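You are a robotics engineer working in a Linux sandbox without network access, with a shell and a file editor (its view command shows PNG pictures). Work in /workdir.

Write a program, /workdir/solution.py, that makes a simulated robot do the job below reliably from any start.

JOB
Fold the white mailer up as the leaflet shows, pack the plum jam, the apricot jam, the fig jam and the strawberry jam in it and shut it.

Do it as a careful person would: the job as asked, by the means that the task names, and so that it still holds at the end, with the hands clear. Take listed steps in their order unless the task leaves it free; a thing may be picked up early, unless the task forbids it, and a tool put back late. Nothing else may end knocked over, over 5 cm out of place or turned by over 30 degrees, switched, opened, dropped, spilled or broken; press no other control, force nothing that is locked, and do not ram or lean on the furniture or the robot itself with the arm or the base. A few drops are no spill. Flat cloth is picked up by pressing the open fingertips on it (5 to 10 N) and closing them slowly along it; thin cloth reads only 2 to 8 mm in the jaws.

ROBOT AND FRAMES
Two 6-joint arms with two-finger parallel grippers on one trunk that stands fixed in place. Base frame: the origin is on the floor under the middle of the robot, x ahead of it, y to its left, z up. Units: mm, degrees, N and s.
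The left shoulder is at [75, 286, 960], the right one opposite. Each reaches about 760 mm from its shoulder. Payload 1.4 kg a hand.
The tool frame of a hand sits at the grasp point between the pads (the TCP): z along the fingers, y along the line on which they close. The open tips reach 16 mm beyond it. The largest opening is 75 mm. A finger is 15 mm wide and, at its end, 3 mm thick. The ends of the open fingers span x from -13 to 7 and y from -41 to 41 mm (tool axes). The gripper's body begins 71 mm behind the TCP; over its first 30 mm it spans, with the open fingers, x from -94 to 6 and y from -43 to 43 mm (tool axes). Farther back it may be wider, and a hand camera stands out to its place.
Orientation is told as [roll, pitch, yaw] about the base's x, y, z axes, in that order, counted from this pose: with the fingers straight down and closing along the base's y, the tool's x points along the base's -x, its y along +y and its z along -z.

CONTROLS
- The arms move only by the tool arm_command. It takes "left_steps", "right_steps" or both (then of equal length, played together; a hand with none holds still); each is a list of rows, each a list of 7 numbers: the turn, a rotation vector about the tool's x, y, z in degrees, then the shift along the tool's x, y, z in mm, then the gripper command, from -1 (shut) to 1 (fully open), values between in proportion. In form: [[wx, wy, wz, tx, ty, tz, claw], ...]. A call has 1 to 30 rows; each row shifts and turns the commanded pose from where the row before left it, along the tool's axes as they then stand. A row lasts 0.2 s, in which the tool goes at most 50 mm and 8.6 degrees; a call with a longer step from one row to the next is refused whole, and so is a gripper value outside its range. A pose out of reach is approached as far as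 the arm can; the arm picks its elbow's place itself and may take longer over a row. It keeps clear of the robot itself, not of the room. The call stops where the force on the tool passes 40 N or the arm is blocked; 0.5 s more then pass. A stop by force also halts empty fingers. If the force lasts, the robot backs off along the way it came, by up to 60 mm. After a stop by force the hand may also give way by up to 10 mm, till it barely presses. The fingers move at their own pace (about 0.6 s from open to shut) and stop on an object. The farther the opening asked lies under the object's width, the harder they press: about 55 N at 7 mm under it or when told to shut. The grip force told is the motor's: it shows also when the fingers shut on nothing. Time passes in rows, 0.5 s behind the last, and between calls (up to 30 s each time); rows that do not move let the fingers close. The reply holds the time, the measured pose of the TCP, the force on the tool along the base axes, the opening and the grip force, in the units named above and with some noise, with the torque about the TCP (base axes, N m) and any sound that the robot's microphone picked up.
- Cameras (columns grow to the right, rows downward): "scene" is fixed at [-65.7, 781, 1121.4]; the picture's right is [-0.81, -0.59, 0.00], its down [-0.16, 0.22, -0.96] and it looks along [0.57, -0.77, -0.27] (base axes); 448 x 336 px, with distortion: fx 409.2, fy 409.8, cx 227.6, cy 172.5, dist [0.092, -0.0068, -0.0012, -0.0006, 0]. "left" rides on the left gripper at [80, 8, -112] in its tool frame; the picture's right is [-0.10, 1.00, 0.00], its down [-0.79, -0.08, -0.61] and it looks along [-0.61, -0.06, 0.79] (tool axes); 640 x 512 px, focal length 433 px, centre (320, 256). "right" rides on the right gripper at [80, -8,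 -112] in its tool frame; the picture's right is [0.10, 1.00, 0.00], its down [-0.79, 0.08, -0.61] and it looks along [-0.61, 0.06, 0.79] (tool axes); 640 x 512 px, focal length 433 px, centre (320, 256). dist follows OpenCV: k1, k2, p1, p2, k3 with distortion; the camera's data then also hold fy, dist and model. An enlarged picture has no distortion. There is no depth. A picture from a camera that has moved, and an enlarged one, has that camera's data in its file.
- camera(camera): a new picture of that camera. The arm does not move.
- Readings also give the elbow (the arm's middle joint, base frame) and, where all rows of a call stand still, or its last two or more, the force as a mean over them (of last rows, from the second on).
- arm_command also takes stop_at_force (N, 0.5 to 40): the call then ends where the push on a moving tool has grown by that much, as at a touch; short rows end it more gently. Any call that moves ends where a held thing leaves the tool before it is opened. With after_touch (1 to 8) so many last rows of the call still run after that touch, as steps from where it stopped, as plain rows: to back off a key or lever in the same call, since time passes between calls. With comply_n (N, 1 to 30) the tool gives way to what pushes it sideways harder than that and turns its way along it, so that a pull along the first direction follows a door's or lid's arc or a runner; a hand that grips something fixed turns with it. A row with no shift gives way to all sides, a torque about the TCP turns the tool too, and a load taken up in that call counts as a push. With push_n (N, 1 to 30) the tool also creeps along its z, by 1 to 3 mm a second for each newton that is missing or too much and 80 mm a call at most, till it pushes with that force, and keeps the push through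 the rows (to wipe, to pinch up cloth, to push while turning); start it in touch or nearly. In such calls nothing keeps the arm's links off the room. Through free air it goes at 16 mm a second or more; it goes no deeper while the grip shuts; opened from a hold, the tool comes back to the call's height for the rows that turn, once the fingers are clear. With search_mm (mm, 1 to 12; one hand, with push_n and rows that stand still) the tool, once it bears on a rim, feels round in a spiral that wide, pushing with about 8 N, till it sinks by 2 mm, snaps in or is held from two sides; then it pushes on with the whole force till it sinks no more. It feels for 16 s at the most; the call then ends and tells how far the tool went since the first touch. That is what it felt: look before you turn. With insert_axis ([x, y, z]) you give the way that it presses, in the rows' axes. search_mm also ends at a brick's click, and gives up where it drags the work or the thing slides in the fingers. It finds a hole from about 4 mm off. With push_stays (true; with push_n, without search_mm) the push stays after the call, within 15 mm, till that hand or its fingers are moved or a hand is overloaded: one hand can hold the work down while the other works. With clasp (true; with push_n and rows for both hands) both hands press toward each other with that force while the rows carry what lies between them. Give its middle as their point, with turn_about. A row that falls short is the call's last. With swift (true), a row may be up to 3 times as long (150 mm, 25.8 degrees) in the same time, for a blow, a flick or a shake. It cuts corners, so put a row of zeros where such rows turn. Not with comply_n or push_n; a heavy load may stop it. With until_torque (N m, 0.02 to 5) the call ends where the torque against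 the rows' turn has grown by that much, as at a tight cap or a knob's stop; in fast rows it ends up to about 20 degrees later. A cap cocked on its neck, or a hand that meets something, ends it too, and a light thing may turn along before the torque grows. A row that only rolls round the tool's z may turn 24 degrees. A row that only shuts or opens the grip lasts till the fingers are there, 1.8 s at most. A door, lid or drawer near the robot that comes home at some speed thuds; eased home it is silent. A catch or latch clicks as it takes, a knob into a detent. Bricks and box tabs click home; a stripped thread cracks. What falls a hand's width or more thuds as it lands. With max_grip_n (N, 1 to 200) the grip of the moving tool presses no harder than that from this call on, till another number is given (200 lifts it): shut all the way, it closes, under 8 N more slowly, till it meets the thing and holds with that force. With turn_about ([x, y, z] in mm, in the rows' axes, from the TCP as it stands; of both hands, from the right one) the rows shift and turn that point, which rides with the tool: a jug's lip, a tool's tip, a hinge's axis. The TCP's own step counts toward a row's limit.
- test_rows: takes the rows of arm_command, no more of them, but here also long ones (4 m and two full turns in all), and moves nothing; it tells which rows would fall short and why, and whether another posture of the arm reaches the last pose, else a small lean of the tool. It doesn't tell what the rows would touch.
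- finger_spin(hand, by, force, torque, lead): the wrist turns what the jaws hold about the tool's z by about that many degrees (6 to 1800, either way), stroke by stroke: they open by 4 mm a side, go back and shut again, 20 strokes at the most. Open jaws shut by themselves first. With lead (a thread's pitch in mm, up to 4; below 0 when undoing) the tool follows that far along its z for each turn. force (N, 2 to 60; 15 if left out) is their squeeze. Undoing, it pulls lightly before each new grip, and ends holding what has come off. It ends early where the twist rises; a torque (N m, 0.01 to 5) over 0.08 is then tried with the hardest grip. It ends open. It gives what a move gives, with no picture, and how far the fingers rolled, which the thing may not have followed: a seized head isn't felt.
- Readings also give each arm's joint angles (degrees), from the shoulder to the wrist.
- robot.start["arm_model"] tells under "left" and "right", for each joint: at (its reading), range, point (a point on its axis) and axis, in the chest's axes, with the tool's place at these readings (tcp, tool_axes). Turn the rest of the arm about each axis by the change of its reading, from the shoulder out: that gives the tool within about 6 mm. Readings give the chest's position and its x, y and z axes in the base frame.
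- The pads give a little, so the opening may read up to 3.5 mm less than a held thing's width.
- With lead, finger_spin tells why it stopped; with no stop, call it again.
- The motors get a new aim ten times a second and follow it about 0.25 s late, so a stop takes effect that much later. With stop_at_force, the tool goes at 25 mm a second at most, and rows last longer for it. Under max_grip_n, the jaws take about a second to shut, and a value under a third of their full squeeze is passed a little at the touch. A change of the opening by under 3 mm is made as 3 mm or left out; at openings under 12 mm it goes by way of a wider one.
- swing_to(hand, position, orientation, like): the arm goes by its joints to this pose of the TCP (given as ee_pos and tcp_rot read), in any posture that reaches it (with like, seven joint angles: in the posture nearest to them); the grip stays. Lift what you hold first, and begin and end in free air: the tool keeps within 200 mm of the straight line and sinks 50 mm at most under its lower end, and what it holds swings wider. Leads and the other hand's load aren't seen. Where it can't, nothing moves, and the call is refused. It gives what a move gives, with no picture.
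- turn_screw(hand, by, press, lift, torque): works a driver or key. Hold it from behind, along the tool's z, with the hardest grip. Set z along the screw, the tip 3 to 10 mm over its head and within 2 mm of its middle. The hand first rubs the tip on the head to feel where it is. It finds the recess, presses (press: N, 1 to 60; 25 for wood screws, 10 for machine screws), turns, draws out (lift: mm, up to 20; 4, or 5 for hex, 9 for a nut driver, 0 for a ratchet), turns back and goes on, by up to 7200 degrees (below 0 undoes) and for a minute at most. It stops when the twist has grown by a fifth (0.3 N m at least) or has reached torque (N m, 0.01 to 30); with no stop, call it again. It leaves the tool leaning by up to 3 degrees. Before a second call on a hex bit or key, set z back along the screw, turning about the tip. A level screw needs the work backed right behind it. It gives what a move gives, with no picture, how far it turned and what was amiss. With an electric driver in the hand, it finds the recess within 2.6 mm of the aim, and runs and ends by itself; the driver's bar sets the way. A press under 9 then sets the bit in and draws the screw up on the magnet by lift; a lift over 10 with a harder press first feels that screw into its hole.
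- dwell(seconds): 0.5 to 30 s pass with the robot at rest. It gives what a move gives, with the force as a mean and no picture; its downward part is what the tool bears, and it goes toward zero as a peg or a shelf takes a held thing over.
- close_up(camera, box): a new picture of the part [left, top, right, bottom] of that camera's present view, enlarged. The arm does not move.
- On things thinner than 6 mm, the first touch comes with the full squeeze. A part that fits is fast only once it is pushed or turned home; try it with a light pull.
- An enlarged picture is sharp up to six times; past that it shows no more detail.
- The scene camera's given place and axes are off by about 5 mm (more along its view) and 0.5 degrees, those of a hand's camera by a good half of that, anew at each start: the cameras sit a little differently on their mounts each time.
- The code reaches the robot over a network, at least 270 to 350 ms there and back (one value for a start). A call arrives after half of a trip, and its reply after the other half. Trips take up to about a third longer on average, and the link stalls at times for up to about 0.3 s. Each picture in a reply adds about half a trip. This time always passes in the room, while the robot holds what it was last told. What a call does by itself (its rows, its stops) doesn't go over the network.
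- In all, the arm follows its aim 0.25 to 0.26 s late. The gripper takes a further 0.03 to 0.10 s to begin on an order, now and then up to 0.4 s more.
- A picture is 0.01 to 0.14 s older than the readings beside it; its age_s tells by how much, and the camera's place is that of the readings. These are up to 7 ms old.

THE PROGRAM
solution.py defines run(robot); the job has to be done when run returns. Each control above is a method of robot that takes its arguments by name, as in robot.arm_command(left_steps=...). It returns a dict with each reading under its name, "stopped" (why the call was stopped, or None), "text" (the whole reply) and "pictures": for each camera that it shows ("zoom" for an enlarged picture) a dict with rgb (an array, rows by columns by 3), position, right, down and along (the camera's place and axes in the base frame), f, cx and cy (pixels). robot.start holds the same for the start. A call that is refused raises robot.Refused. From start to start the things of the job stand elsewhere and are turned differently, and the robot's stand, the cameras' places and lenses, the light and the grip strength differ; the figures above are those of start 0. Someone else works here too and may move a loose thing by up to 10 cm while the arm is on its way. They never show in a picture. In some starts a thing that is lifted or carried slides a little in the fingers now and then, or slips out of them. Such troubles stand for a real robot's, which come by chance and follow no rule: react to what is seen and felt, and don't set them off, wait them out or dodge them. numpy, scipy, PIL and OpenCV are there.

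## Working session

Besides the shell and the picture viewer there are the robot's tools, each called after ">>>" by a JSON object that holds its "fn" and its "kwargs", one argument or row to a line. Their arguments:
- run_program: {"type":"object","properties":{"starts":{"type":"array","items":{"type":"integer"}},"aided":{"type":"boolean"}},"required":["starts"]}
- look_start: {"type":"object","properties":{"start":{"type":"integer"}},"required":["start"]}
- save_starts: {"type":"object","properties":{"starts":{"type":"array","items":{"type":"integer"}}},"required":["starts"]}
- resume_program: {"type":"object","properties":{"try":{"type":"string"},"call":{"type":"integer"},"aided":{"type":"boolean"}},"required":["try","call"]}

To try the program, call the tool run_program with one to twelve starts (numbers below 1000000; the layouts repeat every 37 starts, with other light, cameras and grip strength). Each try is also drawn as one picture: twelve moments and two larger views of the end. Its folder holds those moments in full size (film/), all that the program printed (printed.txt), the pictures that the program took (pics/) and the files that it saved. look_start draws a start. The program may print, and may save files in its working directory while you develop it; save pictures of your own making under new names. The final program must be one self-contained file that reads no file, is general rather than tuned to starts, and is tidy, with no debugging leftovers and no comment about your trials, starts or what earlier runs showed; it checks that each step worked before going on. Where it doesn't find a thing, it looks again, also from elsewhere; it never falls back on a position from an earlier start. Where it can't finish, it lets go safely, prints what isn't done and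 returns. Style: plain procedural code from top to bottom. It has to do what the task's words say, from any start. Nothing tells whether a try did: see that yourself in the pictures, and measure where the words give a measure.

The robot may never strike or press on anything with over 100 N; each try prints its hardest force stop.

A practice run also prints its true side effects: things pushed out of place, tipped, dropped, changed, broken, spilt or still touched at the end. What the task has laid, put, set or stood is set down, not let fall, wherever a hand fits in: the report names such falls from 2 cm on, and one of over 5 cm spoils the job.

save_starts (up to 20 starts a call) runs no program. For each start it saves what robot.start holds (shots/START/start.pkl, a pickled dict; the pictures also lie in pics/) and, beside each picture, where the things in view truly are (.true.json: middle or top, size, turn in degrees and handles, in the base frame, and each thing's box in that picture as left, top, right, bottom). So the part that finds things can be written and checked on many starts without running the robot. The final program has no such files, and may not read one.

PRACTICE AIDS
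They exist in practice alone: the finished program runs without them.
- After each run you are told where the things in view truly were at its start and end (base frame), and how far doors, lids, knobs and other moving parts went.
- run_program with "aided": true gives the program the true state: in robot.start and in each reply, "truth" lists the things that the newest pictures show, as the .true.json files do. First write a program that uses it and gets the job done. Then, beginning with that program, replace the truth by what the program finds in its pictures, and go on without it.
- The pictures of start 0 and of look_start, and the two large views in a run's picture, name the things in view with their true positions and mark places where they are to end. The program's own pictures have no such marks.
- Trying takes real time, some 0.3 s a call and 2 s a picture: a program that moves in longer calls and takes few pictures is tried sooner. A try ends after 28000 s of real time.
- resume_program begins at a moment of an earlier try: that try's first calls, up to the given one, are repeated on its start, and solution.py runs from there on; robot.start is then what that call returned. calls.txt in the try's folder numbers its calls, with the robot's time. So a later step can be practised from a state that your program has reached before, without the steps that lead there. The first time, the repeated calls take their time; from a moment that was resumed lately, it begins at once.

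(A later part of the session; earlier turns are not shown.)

```bash
cd /workdir && cat src/d_move.py src/e_find.py
```

```text
# ---------------------------------------------------------------- moving

def aim(pose, grip=None, force=(0, 0, 0), off=(0, 0, TIP), shut=False):
    """A way point: the true pose, the opening, and the force to give there at a point of the tool.

    With shut the jaws are told to close all the way, and the opening is the one that they should stop at.
    """
    return SimpleNamespace(p=np.asarray(pose[0], float), R=pose[1], grip=grip, force=np.asarray(force, float),
                           off=np.asarray(off, float), shut=shut)


def take_reading(reply):
    S.reading = reply
    for hand in SIDE:
        q = read_joints(hand)
        kept = np.ones(len(S.x))
        kept[ARM[hand][PLAY]] = np.exp(-np.abs(q - S.joints[hand]) / 30)
        S.x = S.x * kept
        S.P = S.P * np.outer(kept, kept) + np.diag((1 - kept ** 2) * PLAY_SPREAD ** 2)
        S.way[hand] = np.clip(S.way[hand] + (q - S.joints[hand]) / 0.4, -1, 1)
        S.joints[hand] = q


def forget_aim(hand):
    """After a stop the commanded pose is no longer known, and is reckoned from the readings."""
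    q = read_joints(hand)
    p, _, points, axes = chain(hand, q)
    load = torques(points, axes, p, S.reading[hand + '_contact_force']) + axes @ S.reading[hand + '_ft_torque']
    S.command[hand], S.reckoned[hand] = chain(hand, q - MOTOR_GIVE * load)[:2], True
    S.aim[hand] = aim(true_pose(hand), S.aim[hand].grip if hand in S.aim else gap(hand))


def rows_through(hand, points):
    """Rows for arm_command, with the arm's errors and its give under each point's force allowed for."""
    rows, way, last = [], S.way[hand], joints_for(hand, S.aim[hand].p, S.aim[hand].R)[0]
    for point in points:
        q = joints_for(hand, point.p, point.R)[0]
        way, last = np.clip(way + (q - last) / 0.4, -1, 1), q
        give = np.degrees(torques(*chain(hand, q)[2:], point.p + point.R @ point.off, point.force) / JOINT_STIFFNESS)
        p, R = chain(hand, q - joint_error(S.x, hand, gravity(hand, q), way) + give + FRICTION_LAG * way)[:2]
        p0, R0 = S.command[hand]
        turn, shift = rot_vector(R0.T @ R), p - p0
        count = int(max(np.linalg.norm(turn) / 8.5, np.linalg.norm(shift) / 49)) + 1
        for k in range(count):
            step = (R0 @ rot(turn * k / count)).T @ shift / count
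            rows.append([*map(float, turn / count), *map(float, step), -1.0 if point.shut else float(np.clip(point.grip / 37.5 - 1, -1, 1))])
        S.command[hand], S.aim[hand] = (p, R), point
    return rows


def between(hand, points, step):
    """The way points with straight steps of at most this length filled in."""
    last, out = S.aim[hand], []
    for point in points:
        grip = last.grip if point.grip is None else point.grip
        turn = rot_vector(last.R.T @ point.R)
        count = int(max(np.linalg.norm(point.p - last.p) / step, np.linalg.norm(turn) / min(7, step / 2),
                        np.linalg.norm(point.force - last.force) / 3)) + 1
        for share in np.arange(1, count + 1) / count:
            out.append(aim((last.p + (point.p - last.p) * share, last.R @ rot(turn * share)), last.grip + (grip - last.grip) * share,
                           last.force + (point.force - last.force) * share, last.off + (point.off - last.off) * share, point.shut))
        last = out[-1]
    return out


def move(step=30.0, rest=1, options=None, carrying=False, **ways):
    """Takes one hand or both through their way points; tells whether the move ran to its end.

    Card that comes out of the jaws is no reason to stop unless something is being carried.
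    """
    filled = {hand: between(hand, points, step) for hand, points in ways.items()}
    for hand, points in filled.items():
        if min(margin(hand, point.p, point.R) for point in points) < -1:
            raise Unfinished(f'the {hand} arm cannot reach where it has to go')
    count = max(map(len, filled.values())) + rest
    filled = {hand: points + points[-1:] * (count - len(points)) for hand, points in filled.items()}
    done = 0
    while done < count:
        for hand, point in S.holding.items():
            if hand not in filled and S.aim[hand] is not point:
                take_reading(S.robot.arm_command(**{hand + '_steps': rows_through(hand, [point])}))
        rows = {hand + '_steps': rows_through(hand, points[done:done + 26]) for hand, points in filled.items()}
        length = max(map(len, rows.values()))
        for own in rows.values():
            own += [[0.0] * 6 + own[-1][6:]] * (length - len(own))
        reply = S.robot.arm_command(**rows, **(options or {}))
        take_reading(reply)
        if not reply['stopped'] and 'out of reach' not in reply['text']:
            done += 26
            continue
        for hand in SIDE:
            forget_aim(hand)
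        row = re.search(r'stopped in row (\d+).*left the tool', reply['text'])
        if carrying or not row:
            return False
        done += max(int(row[1]) - 1, 1)
    return True


def set_jaws(hand, opening, limit=200, shut=False, rows=4):
    """Moves the jaws alone."""
    last = S.aim[hand]
    S.aim[hand] = aim((last.p, last.R), opening, last.force, last.off, shut)
    take_reading(S.robot.arm_command(**{hand + '_steps': [[0.0] * 6 + [-1.0 if shut else opening / 37.5 - 1]] * rows}, max_grip_n=limit))


def swing(hand, pose, grip=None, floor=TABLE + 150):
    """Way points that turn the joints evenly to a pose, with the TCP kept over a height between the ends."""
    start, end = joints_for(hand, S.aim[hand].p, S.aim[hand].R)[0], joints_for(hand, *pose)[0]
    count = int(np.abs(end - start).max() / 5) + 1
    points = [aim(chain(hand, start + (end - start) * k / count)[:2], grip) for k in range(1, count + 1)]
    return points


def view_pose(target, distance, R):
    """The pose with these axes from which the camera sees the target just beyond the fingertips."""
    return target - R @ (np.array([80, 0, -111]) + distance * np.array([-0.44, 0, 0.9])), R


def begin(robot):
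    S.robot, S.reading = robot, robot.start
    begin_estimate()
    S.joints = {hand: read_joints(hand) for hand in SIDE}
    S.way = {hand: np.zeros(6) for hand in SIDE}
    S.command, S.aim, S.reckoned, S.holding = {}, {}, {}, {}
    for hand in SIDE:
        forget_aim(hand)


def at(point, axes, grip=0.0, finger=0, force=(0, 0, 0), shut=False):
    """A way point told in the mailer's frame: where the fingertips are, or the inner edge of one of them."""
    A = box_frame(S.x)[1]
    R = A @ axes
    off = [0, finger * (grip / 2 + 0.7), TIP]
    return aim((world(point) - R @ off, R), grip, A @ np.asarray(force, float), off, shut)


def shifted(point, shift, grip=None):
    return aim((point.p + shift, point.R), point.grip if grip is None else grip)


def on(panel, angles, point, axes, grip=0.0, finger=0, force=(0, 0, 0), shut=False):
    """A way point that rides with a panel when the creases stand at these angles; told as for the flat blank."""
    R, t = panel_frames({**folds(S.x), **angles})[panel]
    return at(t + R @ np.asarray(point, float), R @ axes, grip, finger, force, shut)


def go(hand, point):
    """Goes through free air to a way point, turning the joints evenly."""
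    move(**{hand: swing(hand, (point.p, point.R), point.grip)})
    if S.reckoned[hand]:
        p, R = S.command[hand]
        like = np.insert(joints_for(hand, p, R)[0], 2, 0)
        try:
            take_reading(S.robot.swing_to(hand=hand, position=p.tolist(), orientation=roll_pitch_yaw(R).tolist(), like=like.tolist()))
            S.reckoned[hand] = False
        except S.robot.Refused:
            pass


# ---------------------------------------------------------------- finding the blank, and the arms' errors with it

def park(hand):
    s = SIDE[hand]
    move(**{hand: swing(hand, (np.array([290, 480 * s, 970]), tool_axes(20 * s)), 75)})


def outward(hand, point):
    """The azimuth from the arm's foot to a point."""
    return np.degrees(np.arctan2(point[1] - 300 * SIDE[hand], point[0] - 60))


def calibrate(hand):
    """Looks at the flat blank in several postures."""
    middle = world([20, 0, 0])
    middle[0] = np.clip(middle[0], 380, 450)
    views = []
    if hand == 'left':
        plans = [(0, 0, 0, 300), (80, 0, 15, 240), (60, 90, 25, 240), (0, -90, 25, 240), (-80, 0, 10, 260),
                 (-70, -90, 20, 220), (0, 90, 25, 220), (0, 180, 10, 240), (0, 0, 25, 240)]
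    else:
        middle[1] = min(middle[1] - 50, 200)
        plans = [(0, 0, 20, 300), (-90, 0, 30, 240), (-90, 0, 42, 220), (-50, 20, 35, 240), (50, -20, 35, 240), (90, 0, 38, 240)]
    azimuth = outward(hand, middle)
    for yaw, toward, lean, distance in plans:
        for nearer in range(0, 200, 20):
            pose = view_pose(middle - nearer * heading(azimuth), distance, tool_axes(azimuth + yaw, azimuth + toward, lean))
            if margin(hand, *pose) > 4:
                move(rest=2, **{hand: swing(hand, pose, 75)})
                views.append(look(hand))
                if len(views) == 1:
                    fit_view(views[0], (20, 10, 6, 4), search_mailer(views, 60, 9)[0])
                else:
                    fit_view(views[-1], (24, 14, 7, 4))
                break
    fit_fingertips(views)
```

```bash
cd /workdir && cat dev/s.py
```

```text
def sin(a): return np.sin(np.radians(a))
def cos(a): return np.cos(np.radians(a))
def go_on(ok):
    if not ok: raise Unfinished('stopped')
def room(hand,a,others=None):
    v=hand_points(hand,a.p,a.R,a.grip); rest=np.vstack([v['body'],v['cam'],v['arm']]); P=np.vstack([v['finger'],v['body'],v['cam']])
    r=min(card_gap(rest)[0],rest[:,2].min()-TABLE-5,np.maximum(P[:,0]-130,P[:,2]-900).min())
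    r=min(r,obstacle_gap(np.vstack([P,v['arm']])))
    if others is not None: r=min(r,others.query(np.vstack([P,v['arm']]),distance_upper_bound=99)[0].min()-25)
    return r
def tree(hand,path): return cKDTree(np.vstack([np.vstack(list(hand_points(hand,a.p,a.R,a.grip).values())) for a in path]))
def easiest(hand, options, path, others=None):
    """Of (cost, option) pairs the one whose way points the arm reaches best."""
    ranked=sorted(((min(min(margin(hand, p.p, p.R) for p in path(o)), 14) - c,k) for k,(c,o) in enumerate(options)),reverse=True)
    best=(-1e9,)
    for sc,k in ranked:
        if sc<=best[0]: break
        r=min(room(hand,a,others) for a in path(options[k][1]))
        best=max(best,(sc+min(r-10,0),k,r))
    o=options[best[1]][1]
    say('   easiest',o,'margin',round(min(margin(hand, p.p, p.R) for p in path(o))),'room',round(best[2]))
    return o
def rise(hand, height=90):
    a=S.aim[hand]
    move(**{hand:[aim((a.p+[0,0,max(0,TABLE+height-a.p[2])],a.R),a.grip)]})
FLAPS={('wing',1):((186,76.7),90,51.8),('wing',-1):((186,-76.7),-90,51.8),'tuck':((231,0),0,56),'front':((-57.5,-30),180,62.5),
       ('inner',1):((0,158),90,58),('inner',-1):((0,-158),-90,58)}
def jaws(name,keys,hand='left'):
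    crease,out,depth=FLAPS[name]; w=heading(out)
    def point(option,inside,t,grip,z=0,press=0,shut=False,share=1):
        flip,slant=option; c=np.array([*crease,CARD+z+4*abs(sin(slant))])
        if name=='tuck': c[1]=-30*flip
        a=at(c-inside*w,rot(t*heading(out-90))@rot(slant*w)@tool_axes(out+90*flip),grip,flip,[0,0,-press],shut); a.off[1]*=share
        return a
    option=easiest(hand,[(abs(sl)/6,(f,sl)) for f in (1,-1) for sl in range(-35,36,5)],lambda o:[point(o,*k) for k in keys])
    say(nm(name),'option',option)
    return lambda *a,**k: point(option,*a,**k)
def see(hand,spread=(4,4,1.5)):
    doubt(BOX,spread); return fit_view(look(hand))
def lift_flat(name,tilt,hand='left'):
    R=FLAPS[name][2]; J=jaws(name,[(7,-6,75),(7,-6,75,70),(7,tilt,R),(7,tilt,75,8)],hand); g0=R+5
    for n,(bias,press) in enumerate(((-2.6,16),(-4,16),(-1.5,16),(-5,18),(-3,22))):
        go(hand,J(65-R,-6,75,70)); see(hand); a=0; s=7
        ok=move(12,0,dict(max_grip_n=9),**{hand:[J(65-R,-6,75,20),J(65-R,-6,75,5),J(65-R,-6,75,3.5,4,share=-1),J(s,-6,g0,3,4,share=-1),J(s,-6,g0,3,4,share=-1),
            J(s,bias,g0,-1,press,share=.4),J(s,bias,g0,-1,press,share=.4)]}); st('down',hand)
        g=gap(hand)
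        Q=lambda a,f=press: J(s,bias+a,np.hypot(g-R+1+(R-1)*cos(a),(R-1)*sin(a)),0,f,True)
        ok=ok and move(10,**{hand:[Q(a) for a in (0,0,.7,1.5,2.2,3,4,6,9,14)]}); say('  try',bias,press,g,gap(hand)); st('13',hand)
        ok=ok and gap(hand)>R-5 and S.reading[hand+'_finger_force']>3; a=13
        if ok:
            s+=gap(hand)-g; g=gap(hand)
            ok=move(10,2,dict(max_grip_n=12),**{hand:[Q(a,20) for a in np.linspace(16,tilt-bias,8)]}); st('top',hand); a=tilt-bias
            ok=ok and gap(hand)>Q(a).grip-10
        g=gap(hand)
        move(10,1,dict(max_grip_n=200),**{hand:[J(s,bias+a,g,3),J(s,bias+a,min(g+14,75),4),J(s,bias+a,75,8),J(s-4,a/2,75,30),J(s-4,0,75,50)]}); sync(); st('off')
        if ok: return
    raise Unfinished('no lift')
def fold_over(name,tilt,hand='left',press=17):
    R=FLAPS[name][2]; a0=fold(name)
    s=69-R*cos(a0); h=R*sin(a0); J=jaws(name,[(s,-1,75),(s,-1,75,h+40),(s,tilt,50),(s,tilt,8)])
    go(hand,J(s,-1,75,h+40)); see(hand)
    path=[]
    for a in np.arange(a0+2,170,4):
        d=np.array([s+R*cos(a),R*sin(a)]); g=np.sqrt(d@d-h*h); t=np.degrees(np.arctan2(d[1],d[0])-np.arctan2(h,g))
        if t>tilt: break
        path.append(J(s,t,g-4,0,20))
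    go_on(move(12,0,dict(max_grip_n=10),**{hand:[J(s,-1,75,15),J(s,-1,75,-2),J(s,1,75,0,18),J(s,1,66,0,18),J(s,1,66,0,18)]+path})); st(f'tilted {a:.0f} {g:.0f}',hand)
    move(10,3,dict(max_grip_n=200),**{hand:[J(s,tilt,g,0,press) for g in np.linspace(g-6,7,12)]}); st('closed',hand)
    go_on(move(10,1,**{hand:[J(s,tilt,30,0,10),J(s,tilt-15,60,0,4),J(s,20,75,4),J(s,0,75,70)]})); sync(); st('off')

def drag(name,target,hand='left'):
    """by a standing flap"""
    crease,out,R=FLAPS[name]; w=heading(out)
    start=S.x[BOX].copy(); delta=np.array(target)-start; delta[2]=wrapped(delta[2])
    def path(option,z=0,grip=2,shut=True):
        pts=[]
        for share in np.linspace(0,1,int(abs(delta[2])/8)+2):
            S.x[BOX]=start+delta*share
            pts.append(at([*crease,22+z],rot(option[1]*w)@tool_axes(out+90*option[0]),grip,shut=shut))
        S.x[BOX]=start
        return pts
    option=easiest(hand,[(abs(sl)/6,(f,sl)) for f in (1,-1) for sl in range(-35,36,5)],lambda o:path(o)+path(o,70)); say('drag',option)
    go(hand,path(option,70,50,False)[0]); see(hand); start=S.x[BOX].copy(); delta=np.array(target)-start; delta[2]=wrapped(delta[2])
    go_on(move(15,**{hand:[path(option,0,50,False)[0]]}))
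    go_on(move(15,5,dict(max_grip_n=30),**{hand:[path(option)[0]]})); st('grip',hand)
    go_on(move(12,2,**{hand:path(option,2)})); st('dragged',hand)
    move(15,1,dict(max_grip_n=200),**{hand:[path(option,0,2,False)[-1],path(option,0,40,False)[-1],path(option,0,40,False)[-1],path(option,70,50,False)[-1]]}); S.x[BOX]=start+delta; sync(); st('off')

def press_over(name,peak,hand='left',press=24):
    R=FLAPS[name][2]; a0=fold(name); s=min(R+6,68-R*cos(a0)); J=jaws(name,[(s,0,75),(s,0,75,R+25),(s,25,s),(s,42,32)])
    go(hand,J(s,0,75,R+25)); see(hand)
    go_on(move(12,**{hand:[J(s,0,75,15),J(s,0,75,-2),J(s,3,75,0,16)]})); st(f'down {s:.0f}',hand)
    path=[J(s,12,s+8,0,18),J(s,25,s+2,0,20)]
    for a in np.linspace(125,peak,9):
        r=np.interp(a,[125,170],[0.6*s,R-11]); d=np.array([s+r*cos(a)+2*sin(a),r*sin(a)-2*cos(a)-1.4])
        path.append(J(s,np.degrees(np.arctan2(d[1],d[0])),np.hypot(*d)-1,0,press,False,0 if a>140 else 1))
    go_on(move(10,**{hand:path[:5]})); st('half',hand)
    go_on(move(10,4,**{hand:path[5:]})); st('peak',hand)
    go_on(move(14,**{hand:[J(s,30,35,0,14),J(s,25,s,0,6),J(s,8,75,2),J(s-5,0,75,R+25)]})); sync(); st('off')
def hold(hand,spots,avoid,press=20,grip=0,side=(0,0),options=None):
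    """options: (cost, (spot, yaw, toward, lean))"""
    point=lambda o,z=0,F=(0,0,0): at([*o[0],CARD+z],tool_axes(*o[1:]),grip,0,F)
    az=outward(hand,world([*spots[0],0]))-S.x[BOX[2]]
    options=options or [(l/5+abs(dy)/30+abs(dt)/30+k*2,(sp,round(az+dy),round(az+dt),l)) for k,sp in enumerate(spots) for dy in range(-90,91,30) for dt in range(-60,61,20) for l in (10,20,30,40)]
    o=easiest(hand,options,lambda o:[point(o),point(o,90)],tree('left' if hand=='right' else 'right',avoid))
    go(hand,point(o,100))
    go_on(move(15,**{hand:[point(o,12),point(o,-2),point(o,0,[*side,-press])]})); st('hold',hand)
    S.holding={hand:S.aim[hand]}; D.hold=(hand,np.array([*o[0],CARD]),tool_axes(*o[1:]),grip,press)
def bear(side):
    hand,P,ax,grip,press=D.hold
    return at(P,ax,grip,0,[*side,-press])
def unhold():
    hand,P,ax,grip,press=D.hold; S.holding={}
    move(15,**{hand:[at(P+[0,0,4],ax,grip),at(P+[0,0,100],ax,grip)]}); aside(hand)
def aside(hand):
    s=SIDE[hand]; go(hand,aim((np.array([300,380*s,950]) if s>0 else np.array([330,-200,950]),tool_axes(0 if s>0 else 30)),40))
def back_wall():
    W=('wing',1)
    def G(sl,b,e,w=45,r=28,g=2,shut=True,F=(0,0)): return on(W,{'back':b,'lid':e-b,W:w},[182,76.7+r,0],rot([0,0,sl])@tool_axes(0,-90,90),g,shut=shut,force=[F[0],0,F[1]])
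    w0=fold(W)
    sl=10
    go('left',G(sl,0,0,w0,100,40,False)); see('left')
    hold('right',[(-23,8)],[S.aim['left']],22,70,options=[((l-30)/4,((-23,8),0,0,l)) for l in (30,34,38,42)])
    go_on(move(15,left=[G(sl,0,0,w0,28,40,False)]))
    go_on(move(10,3,left=[G(sl,0,0,w0)])); st('grip','left')
    for P in ([(0,0,0,0),(10,10,0,1),(20,20,0,1),(30,26,-1,1),(45,33,-3,1),(60,35,-5,0)],[(75,35,-7,-2),(90,33,-8,-4),(105,32,-9,-6),(120,32,-8,-8)],[(135,32,-6,-10),(148,34,-4,-12),(160,36,-2,-15)],[(166,38,-1,-18)]):
        go_on(move(12,left=[G(sl,b,e,F=F) for b,e,*F in P],right=[bear((-P[-1][2],0))])); st(P[-1],'left')
    S.robot.dwell(seconds=3); st('held','left')
    move(12,left=[G(sl,b,e) for b,e in [(150,36),(135,36),(120,32),(100,22)]]+[G(sl,86,11,68)],right=[bear((0,0))]); st('back','left')
    move(12,2,left=[G(sl,86,11,72,28,44,False),G(sl,86,11,72,28,44,False),G(sl,86,11,76,95,44,False)]); dry(back=86,lid=-68,beL=-37,beR=-37); sync(); st('off','left')
    unhold()
def ear_plan(hand,k):
    s=SIDE[hand]; wall='back' if k>0 else 'front'; name=(wall+' ear',int(s))
    def point(o,du,dv,g,low=0,F=(0,0),up=0):
        flip,yaw,roll,lean=o; z=33-21*low; u0=57.5+z*np.tan(np.radians(90-fold(wall)))
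        return at([k*(u0+du),s*(84.8+dv),z+up],rot([0,12*k*low,0])@tool_axes(90*s*flip+yaw,-90*s+yaw,lean-(16 if flip>0 else 2)*low)@rot(roll*UP),g,int(k*s*flip),[k*F[0],s*F[1],0])
    back=max(52*sin(-fold(name)),0)+14
    options=[(abs(y)/4+abs(r)/4+abs(l-44)/3,(f,y,r,l)) for f in (1,-1) for y in range(-15,16,5) for r in (-10,-5,0,5,10) for l in (36,40,44,48)]
    keys=lambda o:[point(o,back,60,15,1,up=50),point(o,back,26,15,1),point(o,-20,28,40,1),point(o,-33,2,54),point(o,-26,-22,44),point(o,-9,-22,10),point(o,-30,60,54,up=20)]
    o=easiest(hand,options,keys)
    return name,back,(lambda *a,**k: point(o,*a,**k)),keys(o)
def ear(hand,name,back,A,keys):
    go(hand,A(-30,60,54,up=70)); see(hand)
    go_on(move(15,**{hand:[A(back,60,15,1,up=70),A(back,55,15,1,up=20),A(back,26,15,1)]})); st('behind',hand)
    arc=lambda a,r,g,f,low=0: A(-r*sin(a)+3*cos(a),r*cos(a)+2*sin(a),g,low,(-f*cos(a),-f*sin(a)))
    go_on(move(10,**{hand:[A(8,32,20,1,(-3,0))]+[arc(a,35,g,3,1) for a,g in ((15,28),(30,36),(45,44))]})); st(45,hand)
    go_on(move(10,**{hand:[arc(a,33,g,3+a/40,low) for a,g,low in ((60,50,.6),(75,54,.25),(90,54,0))]})); st(90,hand)
    go_on(move(8,**{hand:[arc(a,33,g,3+a/30) for a,g in ((105,51),(120,45),(133,38))]})); st(133,hand)
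    go_on(move(6,3,**{hand:[A(-20,-22,25,0,(0,-5)),A(-14,-22,17,0,(0,-3)),A(-9,-22,11,0,(0,-2))]})); st('pinch',hand)
    move(10,**{hand:[A(-22,-22,36),arc(120,33,50,0),arc(90,33,54,0),arc(65,36,54,0),A(-30,60,54,up=20),A(-30,60,54,up=70)]}); dry(**{nm(name):88}); sync(); st('off')
def ears(hand):
    s=SIDE[hand]; other='right' if s>0 else 'left'
    aside(hand)
    plans=[ear_plan(hand,k) for k in (-1,1)]
    hold(other,[(-8,-70*s),(-8,-45*s)],plans[0][3]+plans[1][3],20,0)
    for p in plans: ear(hand,*p)
    aside(hand); unhold()

def roll_plan(hand):
    s=SIDE[hand]
    def point(o,v,z,g,lean,F=(0,0),finger=-1,shut=False,slant=None,u=None):
        axes=rot([-s*lean,0,0])@rot([0,-(o[0] if slant is None else slant),0])@tool_axes(0)
        return at([o[1] if u is None else u,s*v,z],axes,g,int(finger*s),[0,s*F[0],F[1]],shut)
    options=[(abs(sl-15)/5+abs(u)/10,(sl,u)) for sl in range(-10,41,5) for u in (-10,0,10)]
    keys=lambda o:[point(o,230,4,0,15),point(o,195,20,0,25),point(o,150,75,0,40),point(o,92,100,0,45),point(o,56,80,50,40),point(o,52,52,42,18),point(o,80,28,10,0),point(o,80,16,9,0,slant=50,u=30)]
    o=easiest(hand,options,keys); D.o=o
    return (lambda *a,**k: point(o,*a,**k)),keys(o)
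def roll_over(hand,A):
    go(hand,A(170,110,60,30)); see(hand)
    go_on(move(15,2,**{hand:[A(230,50,0,15),A(230,12,0,15),A(230,5,0,15)]})); st('beside',hand)
    go_on(move(8,**{hand:[A(212,5,0,20),A(206,6,0,22)]})); st('touch',hand)
    arc=lambda a,r,lean: A(88.2+r*cos(a),r*sin(a),0,lean,(-sin(a),cos(a)))
    go_on(move(8,**{hand:[arc(8,114,26),arc(14,110,32),arc(22,104,38)]})); st('lifted',hand)
    go_on(move(12,**{hand:[arc(a,100,45) for a in (30,45,60,75,88)]})); st('up',hand)
    go_on(move(8,**{hand:[A(*k) for k in [(70,90,40,45,(-2,-1)),(56,80,50,40,(-2,-2)),(50,68,48,30,(-2,-3)),(52,52,42,18,(-2,-3)),(60,38,33,10,(-2,-2)),(70,30,21,5,(-2,-1))]]})); st('over',hand)
    go_on(move(4,2,**{hand:[A(75,24,16,0),A(78,24,13,0)]})); st('straddle',hand)
def latch(hand,A):
    def W(z,g=9.5,u=30,F=0):
        a=A(89-g,z,g,0,(0,-F),slant=50,u=u); a.off=np.array([6,0,-66.]); return a
    go_on(move(6,2,**{hand:[W(26,14)]})); st('slant',hand)
    clicked=False
    for attempt in range(3):
        set_jaws(hand,9.5,rows=6); st('pinch',hand)
        for k,F in enumerate((4,10,16,21,25,28,30,30)):
            go_on(move(5,2,**{hand:[W(19,u=30+(F>12)*(3 if k%2 else -3),F=F)]})); st(round(F),hand)
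            clicked='click' in S.reading['text']
            if clicked or np.linalg.norm(S.reading[hand+'_contact_force'])>32: break
        set_jaws(hand,13); st('eased',hand)
        go_on(move(5,2,**{hand:[W(24,13)]})); st('up',hand)
        if clicked: break
    set_jaws(hand,10); st('stay',hand)
    S.holding={hand:S.aim[hand]}
def let_go(hand,A):
    S.holding.pop(hand,0)
    W=lambda z,g,u: A(84.8-g/2,z,g,0,slant=50,u=u)
    move(10,1,dict(max_grip_n=200),**{hand:[W(22,20,30),W(24,30,30),W(45,36,15),W(100,36,-30)]})
def take_ear(hand,k,others,stay):
    s=SIDE[hand]; wall='back' if k>0 else 'front'; name=(wall+' ear',int(s))
    def point(o,g,z=0,F=0,lean=0,shut=False):
        return at([k*(25+38*sin(lean)),s*(84.8+32*cos(fold(name))*(not shut)),36+z],rot([0,-o[1],0])@tool_axes(o[0]),g,0,[0,0,-F],shut)
    o=easiest(hand,[(abs(sl-10)/5,(y,sl)) for y in (0,180) for sl in range(-10,31,5)],lambda o:[point(o,40,50),point(o,40)],others)
    lean=90-fold(wall)
    go(hand,point(o,40,60,0,lean)); see(hand)
    go_on(move(15,**{hand:[point(o,40,0,0,lean)]}))
    go_on(move(15,4,dict(max_grip_n=30),**{hand:[point(o,2,0,0,lean,True)]})); st('ear',hand)
    go_on(move(4,2,**{hand:[point(o,2,-2,8,-2,True)]})); st('upright',hand)
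    if stay:
        go_on(move(4,2,**{hand:[point(o,2,-2,14,-2,True)]})); S.holding={hand:S.aim[hand]}
    else: move(12,dict(),dict(max_grip_n=200),**{hand:[point(o,20,-1,2,-2),point(o,20,-1,0,-2),point(o,30,50)]}) if 0 else move(12,1,dict(max_grip_n=200),**{hand:[point(o,20,-1,2,-2),point(o,20,-1,0,-2),point(o,30,50)]})
    st('left',hand)
def front_wall():
    def P(o,a,F=0,r=48,up=0):
        return at([-57.5-r*cos(a)-2*sin(a),-25,1.4+r*sin(a)-1.4*cos(a)+up],tool_axes(*o),0,0,[F*sin(a),0,F*cos(a)])
    keys=lambda o:[P(o,50,up=60),P(o,50),P(o,110),P(o,165)]
    o=easiest('right',[(abs(l-25)/4+abs(t)/10,(y,t,l)) for y in (-90,0,90) for t in (0,15,30,45) for l in (15,25,35)],keys)
    hold('left',[(42,55),(85,50)],keys(o),20,0)
    go('right',P(o,50,up=60)); see('right')
    go_on(move(12,right=[P(o,50),P(o,75,1),P(o,100,3),P(o,120,4),P(o,135,5)])); st(135,'right')
    for a,F in ((145,6),(153,8),(160,10),(163,13),(163,16)):
        go_on(move(6,4,right=[P(o,a,F)])); st((a,F),'right')
    S.robot.dwell(seconds=3); st('held','right')
    move(12,right=[P(o,150,3),P(o,120),P(o,90),P(o,60),P(o,60,up=60)]); dry(front=90); sync(); st('off')
    unhold()

JAR_TOP=822.0
def pack_jar(xy,spot):
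    hand='right'; az=outward(hand,xy)
    def pick(o,z,g,shut=False):
        R=tool_axes(az+o[1],az+o[1],o[0])
        return aim((np.array([*xy,JAR_TOP-15+z])-R@[-3,0,8],R),g,shut=shut)
    def put(o,z,g,shut=True,du=0,F=0):
        R=rot(S.x[BOX[2]]*UP)@tool_axes(0,0,o[0])
        return aim((world([spot[0]+du,spot[1],CARD+31+z])-R@[-3,0,8],R),g,[0,0,-F],shut=shut)
    du=-12*(spot[0]>0)
    o=easiest(hand,[(abs(sl-22)/4+abs(y)/15,(sl,y)) for sl in range(14,47,4) for y in (0,-20,20)],lambda o:[pick(o,70,64),put(o,75,45,du=du),put(o,0,54)])
    go(hand,pick(o,60,64))
    go_on(move(15,1,dict(max_grip_n=200),right=[pick(o,0,64)])); st('around',hand)
    go_on(move(15,3,dict(max_grip_n=35),right=[pick(o,0,44,True)])); st('grip',hand)
    go_on(move(20,0,carrying=True,right=[pick(o,75,44,True)]))
    go_on(move(30,1,carrying=True,right=[put(o,80,44,du=du)])); st('above',hand); see(hand)
    go_on(move(12,0,carrying=True,right=[put(o,70,44,du=du),put(o,6,44,du=du),put(o,4,44)])); st('low',hand)
    go_on(move(4,2,carrying=True,right=[put(o,-2,44,F=3)])); st('down',hand)
    go_on(move(15,2,right=[put(o,-1,54,False)]))
    go_on(move(15,0,right=[put(o,60,54,False,du)])); st('off')
    say({n[:3]:local(np.array(t['centre'])).round().tolist() for n,t in D.T.items() if n.endswith(' jam') and 'goal' not in n})
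def shut_lid(hand='left'):
    H=np.array([57.5,64.5]); e=lambda a: np.array([cos(a),sin(a)])
    def P(o,tip,tau,g,F=(0,0)):
        flip,slant,v=o
        return at([tip[0],v,tip[1]],rot([0,tau,0])@rot([slant,0,0])@tool_axes(90*flip),g,-flip,[F[0],0,F[1]])
    def hook(o,a,out=0,k=24): return P(o,H+110.5*e(a)+(2+out)*e(-40)+k*e(230),40,75,1.5*e(140))
    def push(o,a,r,tau,g=75,F=2,out=0): return P(o,H+r*e(a)+(1.4+out)*e(a-90),tau,g,F*e(a+90))
    def cage(o,a,tuck):
        A=H+72*e(a)+1.4*e(a-90); B=H+110.5*e(a)+29*e(tuck)+1.4*e(tuck-90); d=B-A
        return P(o,A,np.degrees(np.arctan2(d[1],-d[0])),np.hypot(*d),2*e(a+90))
    a0=90+fold('lid')
    keys=lambda o:[hook(o,a0,12,-50),hook(o,a0,12),hook(o,50),push(o,90,80,25),push(o,125,72,5),cage(o,152,266),push(o,180,95,-8)]
    o=easiest(hand,[(abs(sl)/5+abs(v)/20,(f,sl,v)) for f in (1,-1) for sl in range(-40,41,8) for v in (-20,0,20)],keys)
    go(hand,hook(o,a0,12,-60)); see(hand)
    go_on(move(15,**{hand:[hook(o,a0,14),hook(o,a0)]})); st('hook',hand)
    go_on(move(12,**{hand:[hook(o,a) for a in np.linspace(a0,50,5)]})); st(50,hand)
    go_on(move(12,**{hand:[push(o,a,r,t) for a,r,t in ((60,88,38),(75,86,32),(90,82,25))]})); st(90,hand); snap(120,(0,0,90))
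    go_on(move(10,**{hand:[push(o,a,r,t) for a,r,t in ((105,78,16),(120,74,6),(132,72,-4))]})); st(132,hand); snap(120,(0,0,90))
    go_on(move(6,3,**{hand:[cage(o,136,255),cage(o,142,262)]})); st(142,hand); snap(120,(0,0,90))
    go_on(move(6,2,**{hand:[cage(o,150,266),cage(o,158,267)]})); st(158,hand); snap(120,(0,0,90))
    go_on(move(8,2,**{hand:[push(o,160,74,-15,70,3),push(o,168,85,-10,75,4),push(o,175,92,-8,75,6)]})); st(175,hand)
    go_on(move(8,3,**{hand:[push(o,181,95,-8,75,12)]})); st(181,hand); snap(120,(0,0,90))
    go_on(move(10,1,**{hand:[push(o,180,95,-8,75,0,10),push(o,180,95,-8,75,0,70)]})); S.robot.dwell(seconds=3); st('off',hand); snap(120,(0,0,90))
def draw_walls(hand,avoid):
    s=SIDE[hand]
    def P(o,z,g,F=0): return at([o[0]*s*np.radians(1)*-20,s*65,61+z],tool_axes(90*s+o[0],-90*s+o[0],44),g,0,[0,0,-F])
    o=easiest(hand,[(abs(y)/2,(y,)) for y in range(-20,21,4)],lambda o:[P(o,40,64),P(o,0,40)],avoid)
    go(hand,P(o,45,64))
    go_on(move(10,**{hand:[P(o,0,64),P(o,-3,64,3)]})); st('landed',hand)
    go_on(move(6,2,**{hand:[P(o,-4,52,5),P(o,-5,44,7),P(o,-5,44,14)]})); st('drawn',hand)
    S.holding={hand:S.aim[hand]}
    return lambda: (S.holding.pop(hand,0),move(15,**{hand:[P(o,10,44),P(o,60,44)]}))
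```

```bash
cd /workdir && cat dev/h.py dev/mk.sh dev/l.sh dev/last.sh; cat dev/dry.py; cat dev/e9.py dev/e10.py dev/e11.py
```

```text
# ---- dev harness
import pickle, time
np.set_printoptions(precision=1,suppress=True,linewidth=220)
LOG=open('log.txt','w')
D=SimpleNamespace(n=0,T={},views=0,ref=None,verbose=True)
def say(*a): print(*a,file=LOG,flush=True)
SHORT={'front wall':'front','back wall':'back','lid':'lid','tuck flap':'tuck'}
for _n,_s in (('left',1),('right',-1)):
    for _a,_b in (('outer wall','outer'),('wall top','top'),('inner wall','inner'),('front ear','front ear'),('back ear','back ear'),('lid wing','wing')): SHORT[f'{_n} {_a}']=(_b,_s)
def nm(k): return k if isinstance(k,str) else ''.join(w[0] for w in k[0].split())+'.LR'[k[1]]
def tfolds(): return {SHORT[n[13:]]:t['now'] for n,t in D.T.items() if 'now' in t and n[13:] in SHORT}
def tbox():
    m=D.T.get('white mailer')
    return None if m is None else np.array([*m['centre'][:2],m['yaw']+90])
def tstate():
    m=D.T.get('white mailer')
    if m is None: return ''
    return ' '.join(f'{nm(k)}={v:.{getattr(D,"dec",0)}f}'+('' if 'white mailer '+[a for a,b in SHORT.items() if b==k][0] in D.fresh else '?') for k,v in tfolds().items() if abs(v)>1.5)+f" B{tbox()}"+(f" tilt{m['tilt']} z{m['centre'][2]}" if m['tilt'] else '')
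def local(p):
    o,A=box_frame(S.x); return (p-o)@A
class Spy:
    def __init__(s,r): s.r=r; s.Refused=getattr(r,'Refused',Exception); s.start=r.start; s.eat(r.start)
    def eat(s,r):
        if 'truth' in r: D.fresh={t['name'] for t in r['truth']}
        for t in r.get('truth',[]): D.T[t['name']]=t
    def __getattr__(s,k):
        def f(**a):
            r=getattr(s.r,k)(**a); D.n+=1; s.eat(r)
            for l in r['text'].split('\n'):
                if k=='arm_command' and l.strip() and not l.startswith(('left_','right_','chest','clock')) and 'joints allow' not in l and 'stops so far' not in l: say('   !!',D.n,l[:260],*([r['left_contact_force'],r['right_contact_force']] if 'limit' in l else []))
            return r
        return f
def st(tag='',*hands):
    o=[]
    for h in hands:
        p,R=true_pose(h); a=S.aim[h]; A=box_frame(S.x)[1]
        o+=[h[0],local(p+TIP*R[:,2]),'e',(p+TIP*R[:,2]-a.p-TIP*a.R[:,2])@A,'F',np.array(S.reading[h+'_contact_force'])@A,'g',gap(h),round(S.reading[h+'_finger_force'])]
    say(D.n,tag,*o,tstate())
def snap(size=110,at=(0,0,50)):
    print('snap',file=open('snaps.txt','a'))
    p=S.robot.start['pictures']['scene'] if 'scene' in S.robot.start.get('pictures',{}) else D.scene
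    D.scene={k:v for k,v in p.items() if k!='rgb'}
    d=world(at)-p['position']; u=p['cx']+p['f']*(d@p['right'])/(d@p['along']); v=p['cy']+p['f']*(d@p['down'])/(d@p['along'])
    h=size*p['f']/(d@p['along'])
    S.robot.close_up(camera='scene',box=[int(max(0,u-h*4/3)),int(max(0,v-h)),int(min(448,u+h*4/3)),int(min(336,v+h))])
def checkpoint(name):
    pickle.dump(({k:v for k,v in vars(S).items() if k!='robot'},vars(D)),open(f'cp_{name}.pkl','wb')); say('== checkpoint',name,'call',D.n)
def resume(robot,tr,name):
    a,b=pickle.load(open(f'/workdir/runs/{tr}/cp_{name}.pkl','rb'))
    vars(S).update(a); vars(D).update(b); S.robot=Spy(robot)
    if not hasattr(S,'holding'): S.holding={}
    if not hasattr(S,'reckoned'): S.reckoned={h:True for h in SIDE}
    for a in S.aim.values():
        if np.ndim(a.off)==0: a.off=np.array([0,a.off,TIP])
def sync():
    """box pose and folds from the truth, relative to the moment of the first call"""
    if D.ref is None: D.ref=S.x[BOX]-tbox()
    S.x[BOX]=tbox()+D.ref; doubt(BOX,[1,1,.5])
    for k,v in tfolds().items(): expect(FOLD[k],v,1)
_look=look
def look(hand):
    v=_look(hand); D.views+=1
    pickle.dump((dict(vars(v),bright=None,warm=None,clear=None),S.x,S.P,tbox(),tfolds(),D.T),open(f'v{D.n:03d}.pkl','wb'))
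    return v
_fit_view=fit_view
def fit_view(view,*a,**k):
    p0=true_pose(view.hand)[0]; b0=S.x[BOX].copy(); l0=local(p0)
    r=_fit_view(view,*a,**k)
    if r>.25 and D.ref is not None: D.ref=S.x[BOX]-tbox()
    if D.verbose: say(D.n,'fit',view.hand[0],round(r,2),'hand in box moved',local(true_pose(view.hand)[0])-l0,'box',S.x[BOX],'true',tbox())
    return r
from scipy.spatial import cKDTree
def _boxpts(lo,hi,d=9):
    g=np.stack(np.meshgrid(*[np.linspace(a,b,int((b-a)/d)+2) for a,b in zip(lo,hi)],indexing='ij'),-1).reshape(-1,3)
    return g[np.any((g==lo)|(g==hi),1)]
def _tube(a,b,r,d=12):
    a,b=np.array(a,float),np.array(b,float); L=np.linalg.norm(b-a); e=(b-a)/L; n=np.cross(e,[.3,.5,.8]); n/=np.linalg.norm(n); m=np.cross(e,n)
    return np.array([a+e*t+r*(n*np.cos(f)+m*np.sin(f)) for t in np.linspace(0,L,int(L/d)+2) for f in np.arange(0,6.28,d/r)])
_zs=np.arange(16,-67,-4.)
_back=np.interp(_zs,[-66,-51,-37,-11,16],[-85,-58,-42,-23,-4]); _th=np.interp(_zs,[-66,-51,-37,-11,16],[24,23.5,17,6.3,2.5])
FPTS=np.array([(x,y,z) for z,b,t in zip(_zs,_back,_th) for x in np.linspace(b,6,int((6-b)/7)+2) for y in (0,t)])
BPTS=np.vstack([_boxpts([-94,-43,-95],[6,43,-66]),_boxpts([-70,-60,-92],[-15,60,-72]),_tube([-44,0,-95],[-44,0,-200],30)])
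def hand_points(h,p,R,g):
    s=SIDE[h]; q=joints_for(h,p,R)[0]; P=chain(h,q)[2]
    f=np.vstack([(FPTS+[0,g/2,0])*[1,k,1] for k in (1,-1)])
    cam=np.vstack([_boxpts([64,8*s-14,-128],[96,8*s+14,-96]),_tube([-15,0,-140],[70,8*s,-120],7)])
    return dict(finger=p+f@R.T,body=p+BPTS@R.T,cam=p+cam@R.T,arm=np.vstack([_tube(P[4],P[3],36,20),_tube(P[3],P[2],32,20)]))
def card_gap(pts,skip=()):
    best=(99,None); poses=panel_poses(S.x)
    for k,(name,R,t) in enumerate(zip(PANELS,*poses)):
        if name in skip: continue
        l=(pts-t)@R; c=np.int32(np.clip((l[:,:2]+[130.25,230.25])*2,0,[859,919]))
        m=RASTER[c[:,1],c[:,0]]==k
        if m.any(): best=min(best,(np.abs(l[m,2]).min()-1.4,nm(name)),key=lambda a:a[0])
    return best
def obstacle_gap(P):
    r=99
    for n,t in D.T.items():
        if n.endswith(' jam') and 'goal' not in n and abs(local(np.array(t['centre']))[1])>100: r=min(r,np.maximum(np.linalg.norm(P[:,:2]-t['centre'][:2],axis=1)-23,P[:,2]-822).min()-8)
        if n=='jam tray': r=min(r,np.maximum(np.abs((P-t['centre'])@rot(t['yaw']*UP))[:,:2].max(axis=1)-90,P[:,2]-783).min())
    return r
def clearances(aims):
    H={h:hand_points(h,a.p,a.R,a.grip) for h,a in aims.items()}; out={}
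    A={h:np.vstack(list(v.values())) for h,v in H.items()}
    out['hands']=cKDTree(A['left']).query(A['right'],distance_upper_bound=99)[0].min()
    for h,v in H.items():
        for part in ('body','cam','arm'):
            d,n=card_gap(v[part]); out[f'{h[0]} {part}-{n}']=d
            out[f'{h[0]} {part}-table']=v[part][:,2].min()-TABLE
        P=np.vstack([v['finger'],v['body'],v['cam']])
        out[f'{h[0]} tray']=obstacle_gap(P)
        out[f'{h[0]} stand']=np.maximum(P[:,0]-130,P[:,2]-900).min()
    return out
_move=move
def move(step=30.0,rest=1,options=None,carrying=False,**ways):
    F={h:between(h,w,step) for h,w in ways.items()}; n=max(map(len,F.values())); worst={}
    for i in range(n):
        for k,v in clearances({h:F[h][min(i,len(F[h])-1)] if h in F else S.aim[h] for h in SIDE}).items(): worst[k]=min(worst.get(k,99),v)
    bad={k:round(float(v)) for k,v in worst.items() if v<(12 if k=='hands' else 5)}
    if bad: say('   near',D.n+1,bad)
    for h,w in F.items():
        a=min(w,key=lambda a:margin(h,a.p,a.R))
        if margin(h,a.p,a.R)<3: say('   margin',h,a.p,joints_for(h,a.p,a.R))
    if worst['hands']<4: raise RuntimeError('hands')
    return _move(step,rest,options,carrying,**ways)
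def best_holder(h,spots,path,z=2,grip=0,n=5,cap=30):
    """holder postures (mailer frame) ranked by clearance from the worker's path"""
    o='left' if h=='right' else 'right'
    W=cKDTree(np.vstack([np.vstack(list(hand_points(o,a.p,a.R,a.grip).values())) for a in path]))
    out=[]
    for sp in spots:
      az=outward(h,world([*sp,0]))-S.x[BOX[2]]
      for dy in range(-120,121,15):
        for dt in range(-60,61,15):
          for lean in (0,10,20,30,40,50):
            yaw,tw=round((az+dy)/5)*5,round((az+dt)/5)*5
            a=at([*sp[:2],sp[2] if len(sp)>2 else z],tool_axes(yaw,tw,lean),grip); m=margin(h,a.p,a.R)
            if m<12 or (lean==0 and dt): continue
            v=hand_points(h,a.p,a.R,grip); rest=np.vstack([v['body'],v['cam']])
            d=min(99,W.query(np.vstack(list(v.values()))[::2],distance_upper_bound=99)[0].min())
            c=min(rest[:,2].min()-TABLE-15,card_gap(rest)[0],np.maximum(rest[:,0]-130,rest[:,2]-900).min())
            out.append((min(d,c,cap)-lean/10-abs(dt)/30,sp,yaw,tw,lean,round(d),round(c),round(m)))
    for r in sorted(out,reverse=True)[:n]: say('holder',r[1:])

def dry(**k):
    for n in FOLD:
        if nm(n) in k: S.x[FOLD[n]]=k[nm(n)]
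def zoom(hand,target,size):
    print('snap',file=open('snaps.txt','a'))
    v=look(hand)
    if v is None: return
    c=camera_pose(S.x,v); u=project(v,c,world(target)); h=size*v.f/np.linalg.norm(world(target)-c[0])
    S.robot.close_up(camera=hand,box=[int(max(0,u[0]-h*1.25)),int(max(0,u[1]-h)),int(min(640,u[0]+h*1.25)),int(min(512,u[1]+h))])
#!/bin/bash
cd /workdir; cat src/[a-y]_*.py dev/h.py "$@" > solution.py; python3 -m py_compile solution.py
#!/bin/bash
# l.sh regex [n]: matching lines of the newest log, short
cd /workdir; date +%H:%M; dev/last.sh 4 400 > /tmp/l.txt; head -1 /tmp/l.txt; grep -E "==|!!|UNF|rror|$1" /tmp/l.txt | grep -v "held thing" | sed -E 's/ e \[[^]]*\]//; s/ [a-zA-Z]+=-?[0-9.]+\?//g; s/\(the readings are from after the stop\); the commanded pose is now the measured one//' | cut -c1-220 | tail -${2:-60}
#!/bin/bash
# last.sh [cols w hide-regex]: log of the newest run, montage of its own close-ups
cd /workdir; R=$(ls -dt runs/* | head -1); echo $R; sed -E "s/ (${3:-none})=-?[0-9.]+\??//g; s/hand in box moved//" $R/log.txt | cut -c1-280; tail -3 $R/printed.txt | cut -c1-200
python3 -c "from PIL import Image; Image.new(\"RGB\",(28,28)).save(\"pics/m.png\")"; N=$(grep -c '^snap' $R/snaps.txt 2>/dev/null); [ "${N:-0}" -gt 0 ] && python3 dev/mont.py ${1:-4} ${2:-400} $(ls $R/pics/*zoom*.png | tail -$N)
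"""dry run of a script against a fake robot that goes where it is told"""
import sys,os,numpy as np
src=open('/workdir/solution.py').read(); os.chdir('/tmp'); exec(src)
LOG=sys.stdout
class Fake:
    start={}
    def reply(s):
        r=dict(S.reading,stopped=None,text='')
        r.pop('truth',None)
        for h in SIDE:
            a=S.aim[h]; q=joints_for(h,a.p,a.R)[0]; p,R=chain(h,q-joint_error(S.x,h,gravity(h,q),S.way[h]))[:2]
            from scipy.spatial.transform import Rotation as Ro
            r[h+'_ee_pos']=p; r[h+'_tcp_rot']=Ro.from_matrix(R@tool_axes(0)).as_euler('xyz',degrees=True); r[h+'_finger_gap']=a.grip; r[h+'_finger_force']=8; r[h+'_ft_torque']=[0,0,0]
        return r
    def arm_command(s,**k): return s.reply()
    dwell=swing_to=arm_command
def look(h): return None
def fit_view(*a,**k): return 1
def snap(*a,**k): pass
def st(*a): pass
def checkpoint(n): print('==',n)
def sync(): pass
D.dry=True
import json
DRY=json.loads(os.environ.get('DRY','{}'))
run(Fake())
print('dry ok')
def run(robot):
    resume(robot,'014_start35','cal'); sync()
    try:
        park('right')
        for s in (1,-1):
            W=('wing',s); lift_flat(W,54); dry(**{nm(W):25}); fold_over(W,54); dry(**{nm(W):78})
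            if s>0: drag(W,(375,195,20))
            press_over(W,168); dry(**{nm(W):92})
        drag(('wing',1),(390,200,5)); checkpoint('w')
        lift_flat(('inner',1),46); lift_flat(('inner',-1),46); dry(iL=21,iR=21)
        drag(('wing',1),(360,185,62)); checkpoint('s')
        lift_flat('tuck',54); dry(tuck=25); fold_over('tuck',48); dry(tuck=74)
        lift_flat('front',54); dry(front=25); fold_over('front',54); dry(front=74); checkpoint('t')
        drag(('wing',1),(390,160,22)); front_wall(); back_wall(); checkpoint('back')
        drag('front',(395,200,0)); ears('left'); ears('right'); checkpoint('ears')
        B,keys=roll_plan('right'); off=draw_walls('left',tree('right',keys)); roll_over('right',B); dry(oR=90,tR=60,iR=120); checkpoint('rolled'); latch('right',B); dry(oR=90,tR=90,iR=90); off(); sync()
        A,_=roll_plan('left'); roll_over('left',A); latch('left',A); dry(oL=90,tL=90,iL=90); let_go('right',B); park('right'); let_go('left',A); sync(); checkpoint('box')
        drag('front',(400,100,52)); aside('left')
        for n,spot in (('plum',(29,32)),('strawberry',(29,-32)),('apricot',(-22,32)),('fig',(-22,-32))):
            pack_jar(np.array(D.T[n+' jam']['centre'][:2]),spot)
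        park('right'); checkpoint('jars'); shut_lid(); checkpoint('shut')
    except Unfinished as e: say('UNFINISHED',e)
def run(robot):
    resume(robot,'072_start35','s'); sync()
    try:
        lift_flat('tuck',54); dry(tuck=25); fold_over('tuck',54); dry(tuck=74)
        lift_flat('front',54); dry(front=25); fold_over('front',54); dry(front=74); checkpoint('t')
        drag(('wing',1),(390,160,22)); front_wall(); back_wall(); checkpoint('back')
        drag('front',(395,200,0)); ears('left'); ears('right'); checkpoint('ears')
        B,keys=roll_plan('right'); off=draw_walls('left',tree('right',keys)); roll_over('right',B); dry(oR=90,tR=60,iR=120); checkpoint('rolled'); latch('right',B); dry(oR=90,tR=90,iR=90); off(); sync()
        A,_=roll_plan('left'); roll_over('left',A); latch('left',A); dry(oL=90,tL=90,iL=90); let_go('right',B); park('right'); let_go('left',A); sync(); checkpoint('box')
        drag('front',(400,100,52)); aside('left')
        for n,spot in (('plum',(29,32)),('strawberry',(29,-32)),('apricot',(-22,32)),('fig',(-22,-32))):
            pack_jar(np.array(D.T[n+' jam']['centre'][:2]),spot)
        park('right'); checkpoint('jars'); shut_lid(); checkpoint('shut')
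    except Unfinished as e: say('UNFINISHED',e)
def run(robot):
    resume(robot,'075_start35','rolled'); sync()
    try:
        B,_=roll_plan('right'); latch('right',B); dry(oR=90,tR=90,iR=90)
        a=S.aim['left']; move(15,left=[shifted(a,[0,0,15]),shifted(a,[0,0,65])]); sync()
        A,_=roll_plan('left'); roll_over('left',A); checkpoint('rolled'); latch('left',A); dry(oL=90,tL=90,iL=90); let_go('right',B); park('right'); let_go('left',A); sync(); checkpoint('box')
        drag('front',(400,100,52)); aside('left')
        for n,spot in (('plum',(29,32)),('strawberry',(29,-32)),('apricot',(-22,32)),('fig',(-22,-32))):
            pack_jar(np.array(D.T[n+' jam']['centre'][:2]),spot)
        park('right'); checkpoint('jars'); shut_lid(); checkpoint('shut')
    except Unfinished as e: say('UNFINISHED',e)
```

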